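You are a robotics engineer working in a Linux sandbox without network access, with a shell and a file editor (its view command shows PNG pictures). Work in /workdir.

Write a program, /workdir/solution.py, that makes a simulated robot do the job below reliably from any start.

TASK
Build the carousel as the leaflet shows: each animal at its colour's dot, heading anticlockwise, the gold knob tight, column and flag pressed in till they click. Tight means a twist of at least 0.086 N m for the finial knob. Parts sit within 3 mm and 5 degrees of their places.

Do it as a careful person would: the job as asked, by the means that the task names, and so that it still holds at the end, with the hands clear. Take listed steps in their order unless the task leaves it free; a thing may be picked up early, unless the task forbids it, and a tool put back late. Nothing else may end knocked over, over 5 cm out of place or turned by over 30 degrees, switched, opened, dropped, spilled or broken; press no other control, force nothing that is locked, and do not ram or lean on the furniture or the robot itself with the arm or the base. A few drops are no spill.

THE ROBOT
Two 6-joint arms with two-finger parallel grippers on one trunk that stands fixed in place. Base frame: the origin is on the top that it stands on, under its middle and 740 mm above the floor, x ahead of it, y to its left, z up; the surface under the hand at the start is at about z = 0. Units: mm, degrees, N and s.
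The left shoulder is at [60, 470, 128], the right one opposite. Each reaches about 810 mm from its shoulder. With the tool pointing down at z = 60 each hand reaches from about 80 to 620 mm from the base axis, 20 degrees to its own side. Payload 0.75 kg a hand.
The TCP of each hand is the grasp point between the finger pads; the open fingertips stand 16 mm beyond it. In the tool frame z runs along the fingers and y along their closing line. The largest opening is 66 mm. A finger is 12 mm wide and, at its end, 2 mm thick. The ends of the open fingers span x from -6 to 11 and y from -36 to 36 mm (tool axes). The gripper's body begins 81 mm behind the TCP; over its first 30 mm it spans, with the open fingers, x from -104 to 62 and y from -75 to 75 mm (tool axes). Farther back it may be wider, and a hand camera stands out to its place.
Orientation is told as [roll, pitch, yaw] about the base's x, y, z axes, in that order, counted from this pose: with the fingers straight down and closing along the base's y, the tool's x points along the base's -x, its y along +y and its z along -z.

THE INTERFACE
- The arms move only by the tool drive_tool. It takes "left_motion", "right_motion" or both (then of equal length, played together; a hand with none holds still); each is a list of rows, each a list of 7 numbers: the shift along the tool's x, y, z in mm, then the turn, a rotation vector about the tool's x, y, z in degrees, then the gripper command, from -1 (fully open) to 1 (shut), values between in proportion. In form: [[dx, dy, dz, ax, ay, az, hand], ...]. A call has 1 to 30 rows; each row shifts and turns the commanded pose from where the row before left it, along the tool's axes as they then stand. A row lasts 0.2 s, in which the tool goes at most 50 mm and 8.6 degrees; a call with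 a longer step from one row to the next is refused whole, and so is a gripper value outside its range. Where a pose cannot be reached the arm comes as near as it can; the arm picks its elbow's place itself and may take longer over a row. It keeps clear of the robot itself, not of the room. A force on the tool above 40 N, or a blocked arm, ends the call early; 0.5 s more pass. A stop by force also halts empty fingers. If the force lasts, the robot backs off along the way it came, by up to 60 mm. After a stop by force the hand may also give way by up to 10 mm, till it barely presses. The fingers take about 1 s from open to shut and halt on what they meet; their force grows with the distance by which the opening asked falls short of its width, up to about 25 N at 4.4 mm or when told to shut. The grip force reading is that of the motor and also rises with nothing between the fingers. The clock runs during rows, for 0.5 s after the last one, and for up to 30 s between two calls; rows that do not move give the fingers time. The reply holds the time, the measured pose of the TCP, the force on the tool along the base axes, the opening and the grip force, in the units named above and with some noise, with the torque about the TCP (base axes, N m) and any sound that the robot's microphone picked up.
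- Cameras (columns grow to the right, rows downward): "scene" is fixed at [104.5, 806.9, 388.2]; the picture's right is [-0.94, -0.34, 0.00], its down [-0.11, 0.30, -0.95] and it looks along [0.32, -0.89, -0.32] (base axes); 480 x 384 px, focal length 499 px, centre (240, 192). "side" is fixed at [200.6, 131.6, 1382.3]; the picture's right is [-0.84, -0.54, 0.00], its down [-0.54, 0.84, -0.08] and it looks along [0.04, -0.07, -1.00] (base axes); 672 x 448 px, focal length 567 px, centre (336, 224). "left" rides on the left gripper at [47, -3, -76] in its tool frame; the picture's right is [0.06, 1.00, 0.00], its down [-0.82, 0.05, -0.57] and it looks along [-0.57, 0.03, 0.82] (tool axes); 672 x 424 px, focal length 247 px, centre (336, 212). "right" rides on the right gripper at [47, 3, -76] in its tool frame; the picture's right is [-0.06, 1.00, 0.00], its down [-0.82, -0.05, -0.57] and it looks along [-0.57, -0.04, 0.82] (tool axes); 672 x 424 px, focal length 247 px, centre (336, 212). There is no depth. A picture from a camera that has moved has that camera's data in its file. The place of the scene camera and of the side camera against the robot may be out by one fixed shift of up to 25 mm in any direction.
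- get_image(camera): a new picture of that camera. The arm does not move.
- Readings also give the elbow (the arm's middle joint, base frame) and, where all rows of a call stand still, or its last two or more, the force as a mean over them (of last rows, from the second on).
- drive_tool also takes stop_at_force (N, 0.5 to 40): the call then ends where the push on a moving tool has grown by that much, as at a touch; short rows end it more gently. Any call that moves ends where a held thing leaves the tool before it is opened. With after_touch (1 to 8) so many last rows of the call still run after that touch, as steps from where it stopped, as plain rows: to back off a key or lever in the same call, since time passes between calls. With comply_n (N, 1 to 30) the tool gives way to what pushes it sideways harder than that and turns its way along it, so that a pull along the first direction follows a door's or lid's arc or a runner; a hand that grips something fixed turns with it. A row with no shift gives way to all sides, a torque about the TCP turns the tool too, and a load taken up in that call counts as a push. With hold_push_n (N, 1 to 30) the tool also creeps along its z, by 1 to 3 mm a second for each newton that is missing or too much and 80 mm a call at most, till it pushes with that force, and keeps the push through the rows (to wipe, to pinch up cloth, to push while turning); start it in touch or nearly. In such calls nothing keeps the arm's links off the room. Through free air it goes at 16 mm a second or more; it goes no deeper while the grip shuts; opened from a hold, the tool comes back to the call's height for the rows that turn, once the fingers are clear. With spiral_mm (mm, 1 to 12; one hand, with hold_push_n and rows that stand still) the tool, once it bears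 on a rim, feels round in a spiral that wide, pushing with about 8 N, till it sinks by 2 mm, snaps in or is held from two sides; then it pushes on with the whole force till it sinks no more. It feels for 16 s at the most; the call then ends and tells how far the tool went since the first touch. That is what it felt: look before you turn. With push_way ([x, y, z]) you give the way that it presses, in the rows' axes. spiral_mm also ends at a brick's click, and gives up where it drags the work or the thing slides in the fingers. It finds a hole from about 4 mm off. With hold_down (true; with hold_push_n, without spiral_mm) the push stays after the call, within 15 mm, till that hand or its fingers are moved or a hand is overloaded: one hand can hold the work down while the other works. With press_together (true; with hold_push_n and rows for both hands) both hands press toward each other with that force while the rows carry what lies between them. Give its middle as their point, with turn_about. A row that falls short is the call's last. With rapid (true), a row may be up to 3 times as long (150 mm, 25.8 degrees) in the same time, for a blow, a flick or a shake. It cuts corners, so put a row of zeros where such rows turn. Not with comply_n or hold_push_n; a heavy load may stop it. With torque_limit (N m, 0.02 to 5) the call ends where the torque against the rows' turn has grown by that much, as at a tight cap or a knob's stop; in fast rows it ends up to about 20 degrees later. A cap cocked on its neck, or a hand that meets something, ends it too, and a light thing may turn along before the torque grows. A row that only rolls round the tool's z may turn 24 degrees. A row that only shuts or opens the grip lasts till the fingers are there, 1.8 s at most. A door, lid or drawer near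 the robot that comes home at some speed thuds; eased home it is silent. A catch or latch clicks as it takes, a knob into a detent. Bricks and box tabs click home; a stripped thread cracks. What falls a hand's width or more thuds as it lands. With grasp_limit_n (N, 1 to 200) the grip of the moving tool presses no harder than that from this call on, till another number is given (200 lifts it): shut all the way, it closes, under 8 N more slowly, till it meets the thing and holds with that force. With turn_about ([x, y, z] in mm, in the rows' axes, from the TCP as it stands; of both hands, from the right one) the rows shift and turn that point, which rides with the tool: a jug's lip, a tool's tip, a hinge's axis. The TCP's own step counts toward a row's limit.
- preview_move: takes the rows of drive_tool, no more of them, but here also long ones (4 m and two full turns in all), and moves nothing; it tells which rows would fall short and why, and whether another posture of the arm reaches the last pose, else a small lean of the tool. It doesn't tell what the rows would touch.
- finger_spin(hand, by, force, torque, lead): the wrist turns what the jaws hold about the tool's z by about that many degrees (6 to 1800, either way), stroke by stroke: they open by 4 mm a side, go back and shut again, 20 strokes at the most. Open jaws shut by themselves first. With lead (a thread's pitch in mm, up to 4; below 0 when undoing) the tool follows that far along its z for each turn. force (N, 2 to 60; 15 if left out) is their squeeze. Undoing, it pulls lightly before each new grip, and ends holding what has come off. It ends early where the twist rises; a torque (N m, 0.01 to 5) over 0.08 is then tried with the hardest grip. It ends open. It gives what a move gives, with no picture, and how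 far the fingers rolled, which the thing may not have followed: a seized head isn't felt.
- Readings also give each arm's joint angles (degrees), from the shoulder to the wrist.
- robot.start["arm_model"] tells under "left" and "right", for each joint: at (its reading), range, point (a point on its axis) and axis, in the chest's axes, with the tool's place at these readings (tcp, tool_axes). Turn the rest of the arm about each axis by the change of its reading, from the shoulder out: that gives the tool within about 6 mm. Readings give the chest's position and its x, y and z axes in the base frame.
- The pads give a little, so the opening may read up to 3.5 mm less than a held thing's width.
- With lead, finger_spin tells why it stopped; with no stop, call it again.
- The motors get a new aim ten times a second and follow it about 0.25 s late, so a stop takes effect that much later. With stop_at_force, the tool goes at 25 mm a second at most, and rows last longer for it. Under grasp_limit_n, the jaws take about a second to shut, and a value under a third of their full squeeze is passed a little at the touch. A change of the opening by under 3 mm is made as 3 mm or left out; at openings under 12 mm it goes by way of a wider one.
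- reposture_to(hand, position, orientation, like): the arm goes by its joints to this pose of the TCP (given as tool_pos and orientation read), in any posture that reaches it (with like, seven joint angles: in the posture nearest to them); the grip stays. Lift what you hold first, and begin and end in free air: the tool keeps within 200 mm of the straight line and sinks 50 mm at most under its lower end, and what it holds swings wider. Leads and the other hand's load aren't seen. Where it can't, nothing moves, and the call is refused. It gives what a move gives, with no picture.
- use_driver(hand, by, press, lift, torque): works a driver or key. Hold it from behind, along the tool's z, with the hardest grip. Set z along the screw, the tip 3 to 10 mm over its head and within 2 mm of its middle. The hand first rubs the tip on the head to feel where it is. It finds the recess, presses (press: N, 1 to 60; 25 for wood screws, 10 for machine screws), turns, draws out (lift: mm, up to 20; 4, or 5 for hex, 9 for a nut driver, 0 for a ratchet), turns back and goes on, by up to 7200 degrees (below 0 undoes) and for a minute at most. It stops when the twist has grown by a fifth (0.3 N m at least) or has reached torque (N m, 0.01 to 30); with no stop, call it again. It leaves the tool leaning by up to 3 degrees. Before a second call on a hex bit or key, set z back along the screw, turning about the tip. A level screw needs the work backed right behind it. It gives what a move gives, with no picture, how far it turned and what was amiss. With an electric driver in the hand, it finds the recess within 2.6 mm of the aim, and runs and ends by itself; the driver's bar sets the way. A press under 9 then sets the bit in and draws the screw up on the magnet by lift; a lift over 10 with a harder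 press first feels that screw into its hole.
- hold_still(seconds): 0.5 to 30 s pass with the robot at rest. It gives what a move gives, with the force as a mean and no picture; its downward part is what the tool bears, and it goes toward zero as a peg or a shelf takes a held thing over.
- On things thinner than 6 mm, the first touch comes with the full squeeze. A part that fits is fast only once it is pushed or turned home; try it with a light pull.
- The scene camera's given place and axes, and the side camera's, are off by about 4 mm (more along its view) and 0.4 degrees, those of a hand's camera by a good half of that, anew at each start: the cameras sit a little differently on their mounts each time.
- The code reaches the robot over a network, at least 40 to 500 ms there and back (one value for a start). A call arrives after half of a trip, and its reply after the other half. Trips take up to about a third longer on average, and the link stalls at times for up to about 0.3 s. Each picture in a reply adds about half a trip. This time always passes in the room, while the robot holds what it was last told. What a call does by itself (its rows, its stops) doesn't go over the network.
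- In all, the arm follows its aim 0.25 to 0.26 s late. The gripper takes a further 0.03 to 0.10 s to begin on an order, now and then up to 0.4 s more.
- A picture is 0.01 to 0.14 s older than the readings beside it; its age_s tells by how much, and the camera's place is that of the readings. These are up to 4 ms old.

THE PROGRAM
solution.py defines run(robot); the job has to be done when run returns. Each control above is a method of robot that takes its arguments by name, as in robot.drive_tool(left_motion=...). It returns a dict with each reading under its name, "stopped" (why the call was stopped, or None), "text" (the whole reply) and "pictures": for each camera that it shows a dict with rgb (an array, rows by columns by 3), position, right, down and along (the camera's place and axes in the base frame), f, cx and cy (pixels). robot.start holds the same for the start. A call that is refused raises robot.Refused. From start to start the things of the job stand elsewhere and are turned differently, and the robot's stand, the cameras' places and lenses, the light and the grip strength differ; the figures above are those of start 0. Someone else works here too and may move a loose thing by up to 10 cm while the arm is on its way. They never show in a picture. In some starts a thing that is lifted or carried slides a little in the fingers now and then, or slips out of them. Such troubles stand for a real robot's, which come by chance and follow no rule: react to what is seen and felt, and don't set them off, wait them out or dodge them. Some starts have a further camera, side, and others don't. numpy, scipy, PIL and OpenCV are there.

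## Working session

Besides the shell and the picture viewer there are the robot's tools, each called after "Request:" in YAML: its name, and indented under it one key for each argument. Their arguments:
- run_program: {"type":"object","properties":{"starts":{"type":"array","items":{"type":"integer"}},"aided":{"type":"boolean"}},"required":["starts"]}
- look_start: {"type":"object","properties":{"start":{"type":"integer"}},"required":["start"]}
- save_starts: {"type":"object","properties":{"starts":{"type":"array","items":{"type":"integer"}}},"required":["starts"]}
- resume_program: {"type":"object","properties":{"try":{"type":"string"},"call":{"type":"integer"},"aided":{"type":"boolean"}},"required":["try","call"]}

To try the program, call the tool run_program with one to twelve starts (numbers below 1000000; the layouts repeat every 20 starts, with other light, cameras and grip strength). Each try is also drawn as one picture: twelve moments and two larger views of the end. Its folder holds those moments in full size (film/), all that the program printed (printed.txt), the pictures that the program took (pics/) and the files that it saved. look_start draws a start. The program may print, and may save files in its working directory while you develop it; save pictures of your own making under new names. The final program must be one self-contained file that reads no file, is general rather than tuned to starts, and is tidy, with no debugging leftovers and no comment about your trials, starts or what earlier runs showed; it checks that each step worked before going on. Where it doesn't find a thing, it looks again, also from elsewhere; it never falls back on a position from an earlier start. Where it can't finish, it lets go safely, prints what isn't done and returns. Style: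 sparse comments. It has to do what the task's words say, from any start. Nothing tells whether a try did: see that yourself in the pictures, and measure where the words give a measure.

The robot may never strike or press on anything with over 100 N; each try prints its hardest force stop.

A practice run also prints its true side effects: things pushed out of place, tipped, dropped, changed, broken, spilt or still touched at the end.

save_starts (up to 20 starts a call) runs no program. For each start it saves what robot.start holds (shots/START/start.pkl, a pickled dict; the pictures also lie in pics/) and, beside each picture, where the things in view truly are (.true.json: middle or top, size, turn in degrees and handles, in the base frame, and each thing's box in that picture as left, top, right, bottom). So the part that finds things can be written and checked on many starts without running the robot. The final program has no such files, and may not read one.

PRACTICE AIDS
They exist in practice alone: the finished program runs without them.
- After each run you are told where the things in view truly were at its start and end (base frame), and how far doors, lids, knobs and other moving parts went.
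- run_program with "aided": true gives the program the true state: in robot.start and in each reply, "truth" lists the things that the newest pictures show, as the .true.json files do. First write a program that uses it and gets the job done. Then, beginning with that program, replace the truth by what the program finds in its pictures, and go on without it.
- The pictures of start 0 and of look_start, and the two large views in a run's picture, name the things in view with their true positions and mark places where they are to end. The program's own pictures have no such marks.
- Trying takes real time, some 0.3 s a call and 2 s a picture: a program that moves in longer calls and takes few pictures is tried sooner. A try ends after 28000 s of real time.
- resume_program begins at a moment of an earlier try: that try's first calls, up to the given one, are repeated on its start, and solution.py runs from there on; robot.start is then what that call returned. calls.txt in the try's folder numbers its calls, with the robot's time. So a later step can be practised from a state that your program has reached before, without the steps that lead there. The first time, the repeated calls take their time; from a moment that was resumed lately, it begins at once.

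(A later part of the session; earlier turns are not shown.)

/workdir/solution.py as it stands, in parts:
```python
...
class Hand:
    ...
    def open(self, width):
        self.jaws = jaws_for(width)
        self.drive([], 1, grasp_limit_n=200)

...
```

```bash
cd /workdir/dev; cat task.py
```

```text
from plan import *


# ---------------------------------------------------------------- finding the parts

SWEEP = ((10, 55, 0, 0), (45, 55, 0, 0), (-25, 60, -60, -50), (25, 70, -80, 40), (-5, 45, 20, -90), (55, 50, -30, 60))


def lose(part):
    part.put(part.T, LYING)
    part.found, part.missed, part.built, part.squared, part.views = False, True, False, False, 0


def doubt(rig, part):
    """Where a part that can't leave the carousel isn't in its place, the carousel itself has to be found anew."""
    if part.captive:
        rig.plinth.found = False
    else:
        lose(part)


def sweep(rig, hand, parts, centre, fallen=False):
    """Looks at a region from one side after another till each of these parts has shown twice."""
    park(rig.other(hand))
    decoys = []
    for turn, down, x, y in SWEEP:
        unsure = [part for part in parts if not part.found or part.views < 2]
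        if not unsure:
            break
        target, focus = centre + [x, y * hand.side, 0], unsure[0] if fallen and unsure[0].found else None
        if focus:
            target = focus.middle
        elif all(part.found for part in unsure):
            target = np.mean([part.T[:3, 3] for part in unsure], 0)
        if not overlook(hand, target, turn, down, 220 if focus else 300, 20):
            continue
        view = rig.view(hand)
        see(rig, view, rig.plinth)
        for part in [part for part in rig.parts if part.found and not part.built]:
            seen = see(rig, view, part)
            part.views += bool(seen)
            if part in unsure and (seen is False or seen is None and part is focus):
                decoys += [part.middle] * (part is focus)
                lose(part)
        for part in parts:
            if not part.found:
                seek(rig, view, part, centre, fallen, decoys)


def seek(rig, view, part, centre, fallen, decoys):
    rests = [part.kind.standing()] + [part.kind.lying()] * (fallen and bool(part.kind.falls))
    regions = [(way, centre * [1, 1, 0] + 2 * UP, 180) for way in rests]
    if fallen and part.T[2, 3] > 12:
        regions += [(rests[0], part.T[:3, 3], 20)]
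    if fallen and norm(rig.plinth.T[:2, 3] - centre[:2]) < 240:
        regions += [(way, rig.plinth.T[:3, 3] + DECK * UP, 75) for way in rests]
    if spot(rig, view, part, regions, FALLEN if fallen else MOVED, decoys=decoys):
        away = np.r_[unit((part.middle - view.node.T[:3, 3]) * [1, 1, fallen]), 0, 0, 0]
        rig.belief.loosen(part, np.outer(away, away) * 7 ** 2)
        part.play, part.views = LYING if fallen else STANDING, 1


def find_carousel(rig):
    """Goes by the plinth, or by the canopy once that hides it."""
    plinth, flat = rig.plinth, spread([40, 40, 0.3], [0.1, 0.1, 20])
    mark = rig.canopy if rig.canopy.built else plinth
    known, above_table = plinth.T, UP * mark.T[2, 3]
    for y, hand in itertools.product((0, 120, -120), [hand for hand in rig.hands if not hand.held]):
        centre = known[:3, 3] + [0, y, 0] + above_table
        park(rig.other(hand))
        if not overlook(hand, centre, 0, 65 - 20 * (mark is not plinth), 320):
            continue
        view = rig.view(hand)
        if spot(rig, view, mark, [(mark.kind.standing(), centre, 170)], flat, 0.55):
            if mark is plinth:
                rig.votes = np.zeros(4)
                orient(rig, view, plinth)
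            else:
                T, seat = mark.T, min(mark.seats, key=lambda seat: abs(yaw_of(inv(mark.T) @ known @ seat)))
                plinth.put(T @ inv(seat), STANDING)
                mark.put(T, SEATED, plinth)
            plinth.play = spread([2.5, 2.5, 0.05], [0.03, 0.03, 2])
            return
    raise Trouble('the plinth is not in sight')


def calibrate(rig, hand):
    """Views of the plinth from all round tell the arm's errors."""
    park(rig.other(hand))
    for turn, down, far in ((0, 65, 290), (45, 50, 280), (-40, 50, 280), (10, 35, 300), (-15, 80, 270)):
        if overlook(hand, rig.plinth.middle, turn, down, far):
            view = rig.view(hand)
            if see(rig, view, rig.plinth):
                orient(rig, view, rig.plinth)
            else:
                find_carousel(rig)


def survey(rig):
    find_carousel(rig)
    for hand in rig.hands:
        calibrate(rig, hand)
        sweep(rig, hand, [part for part in rig.parts if part.side == hand.side], np.array([300, 270 * hand.side, 0]))
    for hand, y in itertools.product(rig.hands, (130, 380, 270)):
        missing = [part for part in rig.parts if part.views < 2]
        if missing:
            sweep(rig, hand, missing, np.array([280, y * hand.side, 0]))
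    if not all(part.found for part in rig.parts):
        raise Trouble('not all parts are in sight')
    clouds = np.vstack([apply(part.T, part.kind.cloud) for part in rig.parts])
    rig.stock, rig.back = clouds[:, :2], max(400, clouds[:, 0].max(), rig.plinth.T[0, 3] + 90) + 15
    rig.floor = TRAY_FLOOR


def recover(rig, part):
    """Finds a part that isn't where it was, and checks on its neighbours."""
    last = part.middle * [1, 1, 0]
    near = [part] + [p for p in rig.parts if p is not part and not p.built and norm(p.middle[:2] - last[:2]) < 200]
    for p in near:
        p.views = min(p.views, 1)
    places = sorted(itertools.product((150, 340), (-420, -210, 0, 210, 420), [0]), key=lambda p: norm(p - last))
    for centre in [last, last] + places:
        centre = np.clip(centre, [150, -450, 0], [400, 450, 0])
        hand = min(rig.hands, key=lambda hand: norm(hand.chain.shoulder - centre))
        sweep(rig, hand, near, centre, True)
        near = [part]
        if part.found and part.views > 1:
            return
    raise Trouble(f'the {part.name} is not in sight')


# ---------------------------------------------------------------- taking and leaving

def take(rig, hand, part, grip):
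    planned, far, wide = part.T, standoff(part.kind, grip), grip.width + TAKING

    def grasp():
        return (part.T if part.kind.period else turned_like(part.T, planned)) @ grip.T

    park(rig.other(hand))
    if not hand.travel(behind(grasp(), far), wide):
        raise Trouble(f'no way to the {part.name}')
    for back in (far, 20):
        hand.line(behind(grasp(), back), step=8)
        if see(rig, rig.view(hand), part) is False:
            lose(part)
        if not part.found or apart(grasp(), planned @ grip.T, 25, 25) > 1:
            hand.line(behind(hand.T, far + 15 - back))
            raise Trouble(f'the {part.name} is not where it was')
    T = grasp()
    hand.settle(behind(T, 12), within=0.8, tries=3)
    hand.line(T, step=5)
    hand.settle(T, within=0.8, height=0.8, tries=2)
    say('   miss', hand.miss(T))
    hand.shut()
    say('   opening', hand.opening)
    if not max(2, grip.width - 5) < hand.opening < grip.width + 3:
        hand.open(wide)
        hand.line(behind(hand.T, far), free=False)
        lose(part)
        raise Trouble(f'the {part.name} is not between the fingers')
    part.pieces, part.squared = part.kind.pieces, False
    part.put(hand.T @ inv(grip.T), GRIPPED, hand.frame, UP * 8)
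    hand.held, hand.grip = part, grip
    hand.slack.forget(0.3)


def fetch(rig, hand, part, grip):
    take(rig, hand, part, grip)
    hand.line(above(hand.T, LIFT), step=6)
    see(rig, rig.view(hand), part)


def lower(hand, part, goal, height, mouth, step=1.2, point=0.0):
    """Lowers a part in straight steps, steering a point of its axis, to a height over the goal; False if blocked."""
    out = unit((goal[:3, 3] - hand.chain.shoulder) * [1, 1, 0])
    across, calm, pushed, pauses, last = np.cross(UP, out), 2.0, 0.0, 5, None
    while True:
        z, miss = part.T[2, 3], apply(goal, UP * point) - apply(part.T, UP * point)
        over, sideways, down = z - goal[2, 3] - mouth, miss @ across, step
        say('   . %5.1f r%5.1f t%5.1f F %.1f' % (over, miss @ out, sideways, hand.force[2]))
        if over + mouth < height + 0.4:
            return True
        if over > 1.5:
            calm = np.clip(hand.force[2], calm, 6)
        if hand.force[2] > calm + 3 or pushed > (16 if over > 1.5 else 8):
            return False
        if 0.5 < over < 3 and norm(miss[:2]) > 0.8 and pauses:
            down, pauses = 0.3, pauses - 1
        steer = (out * np.clip(0.3 * miss @ out, -0.45, 0.45)
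                 + across * np.clip(0.6 * sideways + 0.5 * (sideways - (last or sideways)), -1.2, 1.2))
        if not hand.drive([pose(steer - UP * down) @ hand.command]):
            return False
        sunk, last = z - part.T[2, 3], sideways
        pushed = 0 if sunk > 0.6 * step else pushed + down - sunk


def release(hand, part):
    hand.bear()
    hand.held = None
    part.put(part.T, LYING)
    hand.open(hand.grip.width + LEAVING)
    hand.slack.forget(0.3)
    hand.line(behind(hand.T, standoff(part.kind, hand.grip)), step=6, free=False)


def set_down(rig, hand, part, goal):
    park(rig.other(hand))
    if not hand.travel(above(goal, 25) @ inv(part.local)):
        raise Trouble(f'no way to set the {part.name} down')
    rig.belief.loosen(part, 0.3 * part.play)
    watch(rig, part, [hand], [])
    goal = goal if part.kind.period else turned_like(goal, part.T)
    hand.line(above(goal, 9) @ inv(part.local), step=4)
    lower(hand, part, goal, -5, 2, step=1.5)
    release(hand, part)
    part.put(pose([*(part.T - goal)[:2, 3], 0]) @ goal, LYING if tilt_of(goal) > 45 else STANDING)
    part.views = 2
    if see(rig, rig.view(hand), part) is False:
        lose(part)


# ---------------------------------------------------------------- mounting

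LIGHT, FIRM = 6, 34
THREAD = 6.0


def vantage(rig, hand, part, goal):
    """Takes the other hand to where its camera tells most about the held part's foot over its goal."""
    other, kind, rng, space = rig.other(hand), part.kind, rig.rng, Space(rig.other(hand))
    seated, foot = goal @ inv(part.local), part.T[:3, 3]
    skin = box_points(hand_boxes(hand.opening + LEAVING), 25)
    stations = [seated, behind(seated, standoff(kind, hand.grip))]
    space.add_partner([apply(T, skin) for T in stations] + [apply(part.T, kind.cloud)])
    known = np.linalg.inv(rig.belief.doubt(part, rig.plinth) + spread(0.3, 0.3))
    target, options = foot - UP * 0.3 * (foot[2] - DECK), []
    for way in rng.uniform([-80, 12, 110, -15, -130], [80, 55, 250, 20, 130], (2500, 5)):
        T = aim(other, target, bearing(other, target) + way[0], *way[1:])
        if other.room(T) > 4 and space.gap(T, WIDEST) > 14:
            view, blur = Prospect(rig.lens[other.name], T @ other.camera.local), 0
            for thing, least in ((part, spread(30, 30)), (part.landmarks[-1], spread(3, 1))):
                others = rig.screens(thing, other) + [(other.boxes(WIDEST), T)]
                blur = blur + np.linalg.inv(foresee(view, thing, others, foot) + np.linalg.inv(least))
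            left = np.diag(np.linalg.inv(known + np.linalg.inv(blur))) @ [1, 1, 0.3, 400, 400, 200]
            options.append((left * (1 + abs(way[4]) / 600), T))
            options[-1] += (way,)  # dbg
            if len(options) == 70:
                break
    for option in sorted(options, key=lambda option: option[0])[:6]:
        if other.travel(option[1], WIDEST, 12):
            say('   vantage', len(options), np.round(option[2]), '%.2f' % np.sqrt(option[0]))
            return True
    return False


def watch(rig, part, hands, landmarks):
    """Brings the estimates of the carousel and the part up to date; tells whether the part showed."""
    views = [rig.view(hand) for hand in hands]

    def shows(thing, carriers=()):
        return any([see(rig, view, thing, carriers, views) for view in views])

    base = shows(rig.plinth)
    steady = [base] + [shows(mark, [] if base else [rig.plinth]) for mark in landmarks[1:]]
    seen = shows(part)
    if hands[-1].held is part and not seen and not see_slid(rig, views[-1], part):
        raise Trouble(f'the {part.name} does not show in the hand')
    if landmarks and not any(steady):
        rig.plinth.found = False
        raise Trouble('the carousel is not where it was')
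    return seen


def aimed(rig, part, seat):
    """The seat in the base frame; where any turn will do, with the part's present one."""
    goal = rig.plinth.T @ seat
    return turned_like(goal, part.T) if part.spins else goal


def misfit(rig, part, seat):
    """How far the part's foot is beside and over its seat, and by how many degrees it is askew."""
    d = between(aimed(rig, part, seat), part.T)
    say('   misfit', d[:3], np.degrees(d[3:]))
    return norm(d[:2]), d[2], np.degrees(norm(d[3:]))


def square_up(rig, hand, column):
    """Holds the column aslant before the other hand's camera, to find how its peg is turned."""
    other, marks = rig.other(hand), []
    park(other)
    foot, space = np.array([290, 50 * hand.side, 190]), Space(hand)
    slant = rz(bearing(other, foot)) @ rot([0, np.radians(45), 0])
    poses = [pose(foot, slant @ rz(spin)) @ inv(column.local) for spin in range(0, 360, 15)]
    poses = [T for T in poses if hand.room(T) > 5 and space.gap(T, hand.opening) > 12]
    if not poses or not hand.travel(min(poses, key=lambda T: norm(hand.joints_for(T) - hand.q))):
        raise Trouble('no way to show the column')
    see(rig, rig.view(hand), column)
    for turn in (-25, 25, 0, -40, 40):
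        if len(marks) < 3 and overlook(other, apply(column.T, UP * PEG), turn, 10, 140):
            view = rig.view(other)
            if see(rig, view, column):
                nominal = turned_like(column.T, hand.T @ inv(hand.grip.T))
                marks.append(peg_marks(view, nominal))
                view.log['nominal'] = nominal  # dbg
                say('   peg', turn, PEG_TURNS[marks[-1].argmax()], '%.2f %.2f' % (marks[-1].max(), marks[-1].min()))
    if not marks or np.max(marks) < 0.4:
        raise Trouble('the peg of the column does not show')
    column.local = inv(hand.T) @ turned_like(column.T, nominal @ pose(R=rz(PEG_TURNS[np.sum(marks, 0).argmax()])))
    column.squared = True


def align(rig, hand, part, seat, hands):
    """Brings the part upright over the mouth of its seat, coming from above."""
    depth, rise = part.kind.depth, part.kind.rise
    for shares in ((0.6, 0.35), (0.8, 0.4), (0.8, 0.4)):
        for share in shares:
            hand.line(above(aimed(rig, part, seat), depth + share * rise) @ inv(part.local), step=4)
            watch(rig, part, hands, part.landmarks)
            beside, _, askew = misfit(rig, part, seat)
            if askew > 15 or beside > 20:
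                raise Trouble(f'the {part.name} is not held as it seemed')
        if askew < 1.3 and beside < 3:
            break
    if askew > 2.5:
        raise Trouble(f'the {part.name} cannot be held upright')
    if Space(hand, [part], alone=True).gap(aimed(rig, part, seat) @ inv(part.local), hand.opening) < 0:
        raise Trouble(f'the hand has no room to put the {part.name} in')


def work_in(hand, part, goal, height, *steps):
    """Lowers a part, and wriggles it wherever it stalls."""
< truncated lines 333-372 >
... break
        drift = between(part.T @ pose(UP * point), goal @ pose(UP * point)) * [1, 1, 0, 1, 1, 1]
        say('   p %5.1f' % (part.T[2, 3] - goal[2, 3]), drift[:2], np.degrees(drift[3:]), hand.force)
        steer = np.clip(0.6 * (drift - np.clip(drift, -free, free)), -3 * free, 3 * free)
        command = command + np.linalg.solve(J, steer) - 2.5 * J[2] / JOINT_STIFFNESS
        if not hand.drive([chain.tool(command)]):
            break
    say('   P %5.1f' % (part.T[2, 3] - goal[2, 3]), hand.force)


def mount(rig, hand, part, goal):
    kind, seat = part.kind, inv(rig.plinth.T) @ goal
    if kind is COLUMN and not part.squared:
        return square_up(rig, hand, part)
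    park(rig.other(hand))
    if not hand.travel(above(goal, kind.depth + kind.rise) @ inv(part.local)):
        raise Trouble(f'no way to the place of the {part.name}')
    rig.belief.loosen(part, 0.3 * part.play)
    watch(rig, part, [hand], [])
    hands = [rig.other(hand), hand] if vantage(rig, hand, part, rig.plinth.T @ seat) else [hand]
    clicks = rig.clicks
    try:
        goal = enter(rig, hand, part, seat, hands)
        steps = 2.2, inv(part.local)[2, 3] - 8
        if not lower(hand, part, goal, 0.5, kind.depth, *steps):
            work_in(hand, part, goal, 5.0 if part.clicks else 2.5, *steps)
        checkpoint(rig, 'in ' + part.name)
        if rig.clicks == clicks:
            press(rig, hand, part, goal, FIRM if part.clicks else LIGHT)
        part.fast |= part.clicks and rig.clicks > clicks
        if not (part.clicks and part.fast):
            check_depth(rig, hand, part, seat, hands)
    except Trouble:
        if hand.held:
            part.squared = False
            withdraw(rig, hand, part, seat)
        raise
    release(hand, part)
    count_in(rig, part, seat)
    if not (watch(rig, part, hands, part.landmarks) and is_seated(rig, part, seat) or part.clicks and part.fast):
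        lose(part)
        raise Trouble(f'the {part.name} does not sit in its place')
    if kind is CANOPY:
        part.fast = is_true(part)


def check_depth(rig, hand, part, seat, hands):
    hand.bear()
    rig.belief.loosen(part, part.play)
    rig.belief.loosen(rig.plinth, 0.2 * rig.plinth.play)
    watch(rig, part, hands, part.landmarks)
    beside, over, askew = misfit(rig, part, seat)
    if beside > 5 or over > 3.5 or askew > 8:
        raise Trouble(f'the {part.name} does not go home')


def count_in(rig, part, seat):
    play = SEATED * (0.1 if part.clicks and part.fast else 1) + spread(0, [0, 0, 2.5 * (part.kind is CANOPY)])
    part.put(aimed(rig, part, seat), play, rig.plinth)
    part.built, part.seat = True, seat


def is_seated(rig, part, seat):
    beside, over, askew = misfit(rig, part, seat)
    if part.kind is KNOB:
        over -= np.clip(over, -THREAD, 0)
    return np.hypot(beside, over) < 2.8 and askew < (7.5 if part.kind is CANOPY else 4.5)


def is_true(canopy):
    """The canopy has play to turn in, and the poles lean as it does."""
    say('   canopy turned %.1f' % yaw_of(inv(canopy.seat) @ canopy.local))
    return abs(yaw_of(inv(canopy.seat) @ canopy.local)) < 2.0


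def press_home(rig, part):
    """Takes a part that is in its seat but hasn't clicked, and presses it again."""
    _, hand, grip, _ = Planner(rig, part).moves([part.T], [(0, part.T)], True)[0]
    if not hand:
        raise Trouble(f'neither hand can press the {part.name}')
    clicks, goal = rig.clicks, part.T
    take(rig, hand, part, grip)
    try:
        press(rig, hand, part, turned_like(goal, part.T), FIRM)
    finally:
        part.fast = rig.clicks > clicks
        release(hand, part)
        count_in(rig, part, part.seat)
    if not part.fast:
        raise Trouble(f'the {part.name} does not click')


# ---------------------------------------------------------------- screwing

PITCH, NECK, STROKE, TIGHT = 2.0, 18.0, 270.0, 0.16


class Spinner:
    """A hand that stands as upright as it can over a round part, to grip it with the fingertips that far up."""
    CLEAR, PAD = 10.0, 13.0

    def __init__(self, rig, part, tips, width, roll):
        self.rig, self.part, self.tips, self.width, self.roll = rig, part, tips, width, roll
        hands = sorted(rig.hands, key=lambda hand: norm(hand.chain.shoulder - part.middle))
        for self.lean, self.hand in itertools.product(range(14), hands):
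            if self.hand.room(self.perch()) > 6 and self.hand.room(above(self.perch(), self.CLEAR)) > 1:
                break
        else:
            raise Trouble(f'neither hand can stand over the {part.name}')
        say('stance', part.name, self.hand.name, self.lean)
        park(rig.other(self.hand))
        if not self.hand.travel(behind(self.perch(10), 35), 46):
            raise Trouble(f'no way to the {part.name}')
        self.look()
        self.hand.line(above(self.perch(), self.CLEAR), step=6)

    def perch(self, lean=0):
        point = apply(self.part.T, UP * (self.tips + 3))
        T = leaning(point, bearing(self.hand, point), self.lean + lean)
        return behind(T, self.PAD) @ pose(R=rz(self.roll))

    def look(self):
        return watch(self.rig, self.rig.knob, [self.hand], self.rig.knob.landmarks)

    def grip(self, force):
        """Tells by how much the grip is wider than it should be."""
        self.hand.roll(self.roll - np.degrees(self.hand.q[5]), 8)
        self.look()
        self.hand.line(above(self.perch(), 7), step=4)
        lower(self.hand, self.hand, self.perch(), 0, 0, point=self.PAD)
        self.hand.bear()
        self.hand.shut(force)
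        say('   opening', self.hand.opening, 'z %.1f' % (self.hand.T[2, 3] - self.perch()[2, 3]))
        return self.hand.opening - self.width

    def let_go(self):
        self.hand.bear()
        self.hand.open(46)
        self.hand.line(above(self.perch(), self.CLEAR) @ pose(R=rz(np.degrees(self.hand.q[5]) - self.roll)), step=4)
        self.rig.belief.loosen(self.rig.plinth, 0.3 * self.rig.plinth.play)


def true_up(rig, canopy):
    spinner = Spinner(rig, canopy, 33.0, 32.5, 0.0)
    try:
        turn = yaw_of(inv(canopy.seat) @ canopy.local)
        if abs(spinner.grip(12)) > 3.5:
            raise Trouble('the canopy is not between the fingers')
        spinner.hand.roll(turn, 1.5, rest=2, torque_limit=0.15)
        say('   true up %.1f twist %.2f' % (turn, spinner.hand.twist))
    finally:
        rig.knob.fast = False
        spinner.let_go()
    count_in(rig, canopy, canopy.seat)
    spinner.look()
    truth(rig, 'canopy'); truth(rig, 'plinth')  # dbg
    canopy.fast = is_true(canopy)
    if not canopy.fast:
        raise Trouble('the canopy is still turned')


def twist_up(hand):
    """Turns on slowly with a harder grip; tells whether the twist gets to tight and stays there.

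    The readings are noisy and have the wrist's friction in them, so tight is set well above what the task asks.
    """
    twists = []
    for _ in range(12):
        hand.roll(1.5, 1.5, rest=2, grasp_limit_n=22)
        twists.append(hand.twist)
        say('   nudge %.1f twist %.2f' % (np.degrees(hand.q[5]), hand.twist), hand.force, hand.opening)
        if len(twists) > 3 and not 0.08 < np.mean(twists[-4:]) < TIGHT:
            break
    return np.mean(twists[-4:]) >= TIGHT


def stroke(hand):
    """Turns the gripped knob as far as the wrist or the thread goes, bearing on its shoulder; True if it got tight."""
    hand.bear(4)
    for _ in range(16):
        left = STROKE / 2 - np.degrees(hand.q[5])
        if left < 3:
            break
        free = hand.roll(min(left, 30), 5, PITCH, torque_limit=0.1, grasp_limit_n=16)
        say('   roll', free, '%.0f twist %.2f z %.1f' % (np.degrees(hand.q[5]), hand.twist, hand.T[2, 3]), hand.force, hand.opening)
        if (not free or hand.twist > 0.13) and twist_up(hand):
            return True
    return False


def tighten(rig, knob):
    spinner, jams = Spinner(rig, knob, NECK, 21.0, -STROKE / 2), 0
    for _ in range(10):
        try:
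            wider = spinner.grip(16)
            tight = abs(wider) < 3.5 and stroke(spinner.hand)
            turned = np.degrees(spinner.hand.q[5]) + STROKE / 2
        finally:
            spinner.let_go()
        over = misfit(rig, knob, knob.seat)[1] - PITCH * turned / 360
        knob.put(above(aimed(rig, knob, knob.seat), np.clip(over, -THREAD, 0)), SEATED, rig.plinth)
        if spinner.look() and turned > 90:
            knob.captive = rig.canopy.captive = True
        truth(rig, 'knob'); truth(rig, 'plinth'); truth(rig, 'canopy')  # dbg
        jams += tight
        knob.fast = tight and (misfit(rig, knob, knob.seat)[1] < 2.5 - THREAD or jams > 2)
        if knob.fast:
            return
        spinner.tips += 2 * np.sign(wider) * (abs(wider) >= 3.5)
        if abs(spinner.tips - NECK) > 5:
            doubt(rig, knob)
            raise Trouble('the knob is not between the fingers')
    raise Trouble('the knob does not get tight')


# ---------------------------------------------------------------- the job

class Part(Thing):
    """It goes to any turn of its seat that looks the same; bite is the depth that tells that it has entered."""

    def __init__(self, rig, name, kind, side, seat, landmarks=(), period=None, clicks=False, bite=4.5):
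        super().__init__(rig.belief, name, kind)
        self.period = kind.period if period is None else period
        self.side, self.clicks, self.bite, self.fast = side, clicks, bite, not clicks and kind is not KNOB
        self.seats = [seat @ pose(R=rz(yaw)) for yaw in range(0, 360, self.period or 15)]
        self.landmarks, self.views = [rig.plinth, *landmarks], 0
        self.seat, self.squared, self.captive = None, False, False
        rig.things.append(self)
        rig.parts.append(self)

    @property
    def spins(self):
        """Its turn doesn't matter, or isn't known."""
        return not self.period or self.kind is COLUMN and not self.squared

    @property
    def done(self):
        return self.built and self.fast


def lay_out(rig):
    """The parts in the leaflet's order."""
    rig.plinth = Thing(rig.belief, 'plinth', PLINTH)
    rig.plinth.local, rig.plinth.built = pose([290, 20, 0]), True
    rig.things.append(rig.plinth)
    shoulder = DECK - PEG + SHOULDER
    column = Part(rig, 'column', COLUMN, -1, pose(UP * (DECK - PEG)), period=90, clicks=True)
    for k, (name, kind) in enumerate(ANIMALS.items()):
        Part(rig, name, kind, 1, pose([*polar(55, 90 * k), DECK - kind.depth], rz(90 * k + 90)))
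    for k in range(4):
        Part(rig, 'pole', POLE, 1, pose([*polar(75, 90 * k + 45), DECK - POLE.depth]))
    canopy = rig.canopy = Part(rig, 'canopy', CANOPY, -1, pose(UP * shoulder), [column])
    knob = rig.knob = Part(rig, 'knob', KNOB, -1, pose(UP * (shoulder + HUB_TOP + THREAD)), [column, canopy], bite=4.0)
    Part(rig, 'flag', FLAG, -1, pose(UP * (shoulder + HUB_TOP + KNOB_TOP - FLAG.depth)), [canopy, knob],
         period=0, clicks=True, bite=3.5)


def in_order(rig):
    """Within a step of the leaflet, the place farthest from the left arm comes first."""
    def near(part):
        return -norm((rig.plinth.T @ part.seats[0])[:3, 3] - rig.left.chain.shoulder)

    parts = rig.parts
    return parts[:1] + sorted(parts[1:5], key=near) + sorted(parts[5:9], key=near) + parts[9:]


def advance(rig, part):
    """Does the next thing that the part needs."""
    if not rig.plinth.found:
        return find_carousel(rig)
    if not part.found:
        return recover(rig, part)
    if part.built:
        return {CANOPY: true_up, KNOB: tighten}.get(part.kind, press_home)(rig, part)
    held = any(hand.held is part for hand in rig.hands)
    if not held and part.seat is not None and is_seated(rig, part, part.seat):
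        return count_in(rig, part, part.seat)
    seats = [rig.plinth.T @ seat for seat in part.seats]
    if part.spins:
        seats = [seats[0] @ pose(R=rz(yaw)) for yaw in range(0, 360, 15)]
    hand, grip, goal, final = Planner(rig, part).next_move(None if held else part.T, seats)
    say('plan', part.name, hand.name, 'held' if held else 'fetch', final, goal[:3, 3], 'lean %.0f' % (180 - tilt_of(goal @ grip.T)), 't=%.0f' % rig.time)
    if not held:
        fetch(rig, hand, part, grip)
    elif final:
        mount(rig, hand, part, goal)
    else:
        set_down(rig, hand, part, goal)


def attempt(step, *arguments):
    """Tells whether a step went through."""
    try:
        step(*arguments)
    except (Trouble, np.linalg.LinAlgError) as trouble:
        say('TROUBLE', trouble)
        return False
    return True


def build(rig, parts):
    """Goes through the parts in turn; False where one can't be got into its place."""
    for part in parts:
        troubles = 0
        for _ in range(40):
            if part.done or troubles > 9:
                break
            troubles += not attempt(advance, rig, part)
        if not part.built:
            return False
        checkpoint(rig, 'done ' + part.name)
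    return True


def inspect(rig, parts):
    """Looks at the carousel from four sides; a part that isn't in its seat counts as lost."""
    shown = {part: [] for part in parts if part.built}
    for hand in rig.hands:
        park(rig.other(hand))
        for turn in (-30, 30):
            if overlook(hand, rig.plinth.T[:3, 3] + 90 * UP, turn, 30, 250):
                view = rig.view(hand)
                if not see(rig, view, rig.plinth):
                    find_carousel(rig)
                    continue
                for part, record in shown.items():
                    record.append(see(rig, view, part))
    for part, record in shown.items():
        say('inspect', part.name, record)
        if not is_seated(rig, part, part.seat) if any(record) else record.count(False) > 2:
            doubt(rig, part)
        if part.kind is CANOPY and part.built:
            part.fast = is_true(part)


def put_aside(rig, hand):
    part = hand.held
    planner = Planner(rig, part)
    goal = planner.moves([None], [(0, rest) for rest in planner.rests(True)], False)[0][3]
    if goal is None or not attempt(set_down, rig, hand, part, goal) and hand.held:
        lower(hand, part, above(part.T, -part.T[2, 3] - 10), 0, 0, step=3)
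        release(hand, part)


def assemble(rig):
    if not any(attempt(survey, rig) for _ in range(3)):
        return
    checkpoint(rig, 'survey')
    parts = in_order(rig)
    if build(rig, parts[:9]):
        attempt(inspect, rig, parts[1:9])
        if build(rig, parts[1:11]):
            attempt(inspect, rig, parts[9:11])
            build(rig, parts[9:])


def finish_up(rig):
    for hand in rig.hands:
        if hand.held:
            attempt(put_aside, rig, hand)
    for hand in rig.hands:
        any(attempt(park, hand) for _ in range(3))
    undone = [part.name + (' (in place, but not fast)' if part.built else '') for part in rig.parts if not part.done]
    print('not done: ' + ', '.join(undone) if undone else 'the carousel is built')
```

```bash
cd /workdir/dev; cat x11.py; cat xm.py; cat devlog.py; cat build.py
```

```text
from devlog import *
_sq=square_up
def square_up(rig,hand,column):
    _sq(rig,hand,column); say('   squared')
_tighten=tighten
def tighten(rig,knob):
    _tighten(rig,knob)
    if getattr(rig,'lab',0): return
    rig.lab=1; L=layout_of(rig.robot)
    if L in (0,15,18):
        say('LAB crank'); s=Spinner(rig,knob,7.0,28,0.0); h=s.hand; s.grip(200)
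        for i in range(12):
            h.roll(3,3,rest=2); say('LAB crank %.1f twist %.2f'%(np.degrees(h.q[5]),h.twist),h.force)
        s.let_go(); s.look(); truth(rig,'knob'); truth(rig,'plinth'); truth(rig,'canopy')
    if L in (1,4,16):
        say('LAB turn'); s=Spinner(rig,rig.canopy,33.0,32.5,0.0); h=s.hand; s.grip(12)
        for i in range(4):
            h.roll(1,1,rest=2); say('LAB turn %.1f twist %.2f'%(np.degrees(h.q[5]),h.twist),h.force)
        s.let_go(); s.look(); truth(rig,'knob'); truth(rig,'plinth'); truth(rig,'canopy')
def run(robot):
    try:
        rig=Rig(robot); lay_out(rig); assemble(rig); finish_up(rig); say('END t=%.0f'%rig.time,[p.name for p in rig.parts if not p.done])
    except Exception:
        import traceback; say('CRASH',traceback.format_exc()); print('CRASH')
    finally: finish()
from devlog import *
_sq=square_up
def square_up(rig,hand,column):
    _sq(rig,hand,column); say('   squared'); 
def run(robot):
    try:
        rig=Rig(robot); lay_out(rig); assemble(rig); finish_up(rig); say('END t=%.0f'%rig.time,[p.name for p in rig.parts if not p.done])
    except Exception:
        import traceback; say('CRASH',traceback.format_exc()); print('CRASH')
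    finally: finish()
from task import *
import pickle,time
np.set_printoptions(suppress=True,linewidth=170,precision=2)
LOG=[]; CALLS=[]; OUT=open('out.txt','w',buffering=1)
def say(*a): print(*a,file=OUT)
KINDS=[PLINTH,COLUMN,POLE,CANOPY,KNOB,FLAG,*ANIMALS.values()]
class Saver(pickle.Pickler):
    def persistent_id(s,o):
        if o is s.robot: return 'robot'
        if isinstance(o,Kind): return 'k%d'%KINDS.index(o)
        if isinstance(o,Grip): return ('g',o.T,o.width,o.cost,o.final)
        if isinstance(o,(Cone,Plate)):
            for i,k in enumerate(KINDS):
                for j,p in enumerate(k.pieces+k.holder):
                    if p is o: return ('p',i,j)
        if isinstance(o,View): return ('v',o.f,o.centre,o.corner)
        if isinstance(o,type) and o.__name__ in globals() and o.__module__==Rig.__module__: return ('c',o.__name__)
class Loader(pickle.Unpickler):
    def persistent_load(s,i):
        if isinstance(i,str): return s.robot if i=='robot' else KINDS[int(i[1:])]
        if i[0]=='c': return globals()[i[1]]
        if i[0]=='g': return Grip(*i[1:])
        if i[0]=='p': return (KINDS[i[1]].pieces+KINDS[i[1]].holder)[i[2]]
        v=View.__new__(View); v.f,v.centre,v.corner=i[1:]; return v
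def checkpoint(rig,tag):
    say('== checkpoint',rig.n,tag,'t=%.0f'%rig.time,'real %.0f'%(time.time()-T0))
    with open('cp%d.pkl'%rig.n,'wb') as f: s=Saver(f); s.robot=rig.robot; s.dump(rig)
def restore(robot,path):
    s=Loader(open(path,'rb')); s.robot=robot; return s.load()
T0=time.time()
import builtins; builtins.say,builtins.checkpoint=say,checkpoint
def finish():
    pickle.dump(LOG,open('log.pkl','wb')); pickle.dump(CALLS,open('calls.pkl','wb'))
_call=Rig.call
def call(self,control,**k):
    r=_call(self,control,**k)
    self.n=getattr(self,'n',0)+1
    if 'time' in r: self.time=r['time']; self.last={a:b for a,b in r.items() if a!='pictures'}
    if 'truth' in r: self.truth=r['truth']
    ex=[l for l in r['text'].split('\n') if not l.startswith(('left_','right_','chest','time','left joints','right joints','taken','stops so far'))]
    if ex: say('   #%d'%self.n,ex)
    if control=='get_image': LOG.append(dict(n=self.n,tag=getattr(self,'tag',''),rep=dict(r,pictures={a:dict(b,rgb=None) for a,b in r['pictures'].items()}),last=getattr(self,'last',None),fits=[]))
    return r
Rig.call=call
_drive=Hand.drive
def drive(self,*a,**k):
    r=_drive(self,*a,**k); l=self.rig.last
    CALLS.append((self.rig.n,self.name,self.chain.joints(self.command),self.q,self.force,np.array(l[self.name+'_wrist_torque']),r)); return r
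Hand.drive=drive
_fit=Fit.__init__
def fit_init(self,*a,**k):
    _fit(self,*a,**k); Fit.last=self; Fit.all.append(self)
Fit.__init__=fit_init; Fit.all=[]
_view=Rig.view
def view_(self,hand):
    v=_view(self,hand); v.log=LOG[-1]; return v
Rig.view=view_
def state(rig,view): view.log.update(cam=view.node.T,tools={x.name:(x.T,x.opening) for x in rig.hands},things={t.name+(str(i) if t.name=='pole' else ''):t.T for i,t in enumerate(rig.things) if t.found})
_see=see
def see(rig,view,thing,*a,**k):
    T0=thing.T; Fit.all=[]; r=_see(rig,view,thing,*a,**k); f=([x for x in Fit.all if hasattr(x,'shock')] or Fit.all or [Fit.last])[0]; d=between(T0,thing.T); Fit.all=[]
    if r is False or r and (thing.kind is PLINTH or not thing.built or f.shock>20): say('     see #%d'%view.log['n'],[h.name for h in rig.hands if h.camera is view.node][0][0],thing.name,r,f.count,round(f.quality,2),d[:3],np.degrees(d[3:]),'chi %.0f'%getattr(f,'shock',-1),'gain %.2f'%f.gain if hasattr(f,'gain') else '')
    if hasattr(f,'good'): view.log['fits'].append((thing.name,view.project(apply(thing.T if r else f.T,f.edges.X)),f.good))
    state(rig,view)
    return r
_spot=spot
def spot(rig,view,thing,*a,**k):
    Fit.all=[]; t0=time.time(); r=_spot(rig,view,thing,*a,**k)
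    say('     spot #%d'%LOG[-1]['n'],thing.name,r,thing.middle,'yaw %.0f tilt %.0f'%(yaw_of(thing.T),tilt_of(thing.T)),[(f.count,round(float(f.quality),2)) for f in Fit.all],'%.1fs'%(time.time()-t0))
    if Fit.all:
        f=max(Fit.all,key=lambda f:f.quality*f.count/(f.count+8))
        if hasattr(f,'good'): view.log['fits'].append((thing.name,view.project(apply(thing.T if r else f.T,f.edges.X)),f.good))
    Fit.all=[]; state(rig,view); return r
_orient=orient
def orient(rig,view,p):
    _orient(rig,view,p); say('     votes',rig.votes,round(yaw_of(p.T),1))
LAY={0: [298, 32, 169], 1: [322, 47, -22], 2: [363, 27, -28], 3: [346, 40, 75], 4: [290, 69, 105], 5: [253, 78, -15], 6: [294, 52, 73], 7: [315, 77, -168], 8: [353, 15, 86], 9: [340, 36, 36], 10: [248, -52, -15], 11: [200, 91, -99], 12: [318, 13, 178], 13: [319, -36, -175], 14: [349, 41, 152], 15: [271, 34, 20], 16: [322, 4, -164], 17: [352, -12, 29], 18: [323, 30, -17], 19: [275, 33, -79]}
def layout_of(robot):
    p=[t for t in robot.start['truth'] if 'plinth' in t['name']][0]['centre']
    return min(LAY,key=lambda n:np.hypot(LAY[n][0]-p[0],LAY[n][1]-p[1]))

def truth(rig,name):
    for t in getattr(rig,'truth',[]):
        if name in t['name']: say('   TRUE',name,t['centre'],'yaw',t['yaw'],'tilt',t['tilt'])
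_route=Space.route
def route(self,start,goal,opening,margin):
    r=_route(self,start,goal,opening,margin); h=self.hand
    if r is not None:
        G=[self.gap(h.tool.model(h.chain.tool(a+(b-a)*s))[0],opening) for a,b in zip(r,r[1:]) for s in np.linspace(0,1,40)]
        if min(G)<min(G[0],G[-1],margin)-4: say('   TIGHT ROUTE',h.name,len(r),'%.1f ends %.1f %.1f'%(min(G),G[0],G[-1]))
    return r
Space.route=route
"python3 build.py [dev files...] : joins the modules into ../solution.py"
import sys,re
def body(f):
    s=open(f).read()
    return re.sub(r'^from (geom|kin|kit|world|motion|sight|plan|task|devlog) import \*\n+','',s,flags=re.M).strip('\n')
open('../solution.py','w').write('\n\n\n'.join(body(f+'.py') for f in sys.argv[1:])+'\n')
```

```bash
cd /workdir/dev; export OMP_NUM_THREADS=1 OPENBLAS_NUM_THREADS=1; python3 build.py geom kin kit world motion sight plan task devlog x11; python3 -c "import ast;ast.parse(open('../solution.py').read())"; sed -n 328,378p task.py
```

```text
        raise Trouble(f'the hand has no room to put the {part.name} in')


def work_in(hand, part, goal, height, *steps):
    """Lowers a part, and wriggles it wherever it stalls."""
    for size in (1.0, 1.4, 1.8):
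        if lower(hand, part, goal, height, part.kind.depth, *steps):
            return True
        say('   wriggle', size)
        hand.wriggle(size)
    return lower(hand, part, goal, height, part.kind.depth, *steps)


def enter(rig, hand, part, seat, hands):
    """Tries the mouth lightly, at the likeliest pose and then round it, till the foot goes in."""
    kind = part.kind
    probes = [pose(R=rz(turn)) for turn in ((0, -2.5, 2.5, -5, 5) if kind is COLUMN else (0, -1.2, 1.2))]
    probes += [pose([*shift, 0]) for shift in polar(0.9, rig.rng.uniform(0, 360) + np.array([0, 120, 240]))]
    for probe in probes:
        align(rig, hand, part, seat @ probe, hands)
        goal = aimed(rig, part, seat @ probe)
        checkpoint(rig, 'hover ' + part.name)
        truth(rig, part.name); truth(rig, 'plinth')  # dbg
        if work_in(hand, part, goal, kind.depth - part.bite):
            return goal
        say('   BLOCKED')
        withdraw(rig, hand, part, seat)
    raise Trouble(f'the {part.name} does not go in')


def withdraw(rig, hand, part, seat):
    rise = (rig.plinth.T @ seat)[2, 3] + part.kind.depth + part.kind.rise - part.T[2, 3]
    hand.line(above(hand.T, max(rise, 0)), step=4, free=False)
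    rig.belief.loosen(part, 0.3 * part.play)
    rig.belief.loosen(rig.plinth, 0.1 * rig.plinth.play)


def press(rig, hand, part, goal, force):
    """Pushes straight down, making up for the joints' give, till that force is read or a click is heard."""
    chain, clicks, lowest, point = hand.chain, rig.clicks, goal[2, 3] - 8, inv(part.local)[2, 3] - 8
    J = hand.jacobian(apply(hand.tool.read @ part.local, UP * point))
    command, free = chain.joints(hand.command), np.array([0.4, 0.4, 0, 0.006, 0.006, 0.006])
    for _ in range(int(force / 2) + 4):
        if rig.clicks > clicks or hand.force[2] > force or norm(hand.force) > 36 or part.T[2, 3] < lowest:
            break
        drift = between(part.T @ pose(UP * point), goal @ pose(UP * point)) * [1, 1, 0, 1, 1, 1]
        say('   p %5.1f' % (part.T[2, 3] - goal[2, 3]), drift[:2], np.degrees(drift[3:]), hand.force)
        steer = np.clip(0.6 * (drift - np.clip(drift, -free, free)), -3 * free, 3 * free)
        command = command + np.linalg.solve(J, steer) - 2.5 * J[2] / JOINT_STIFFNESS
        if not hand.drive([chain.tool(command)]):
            break
```

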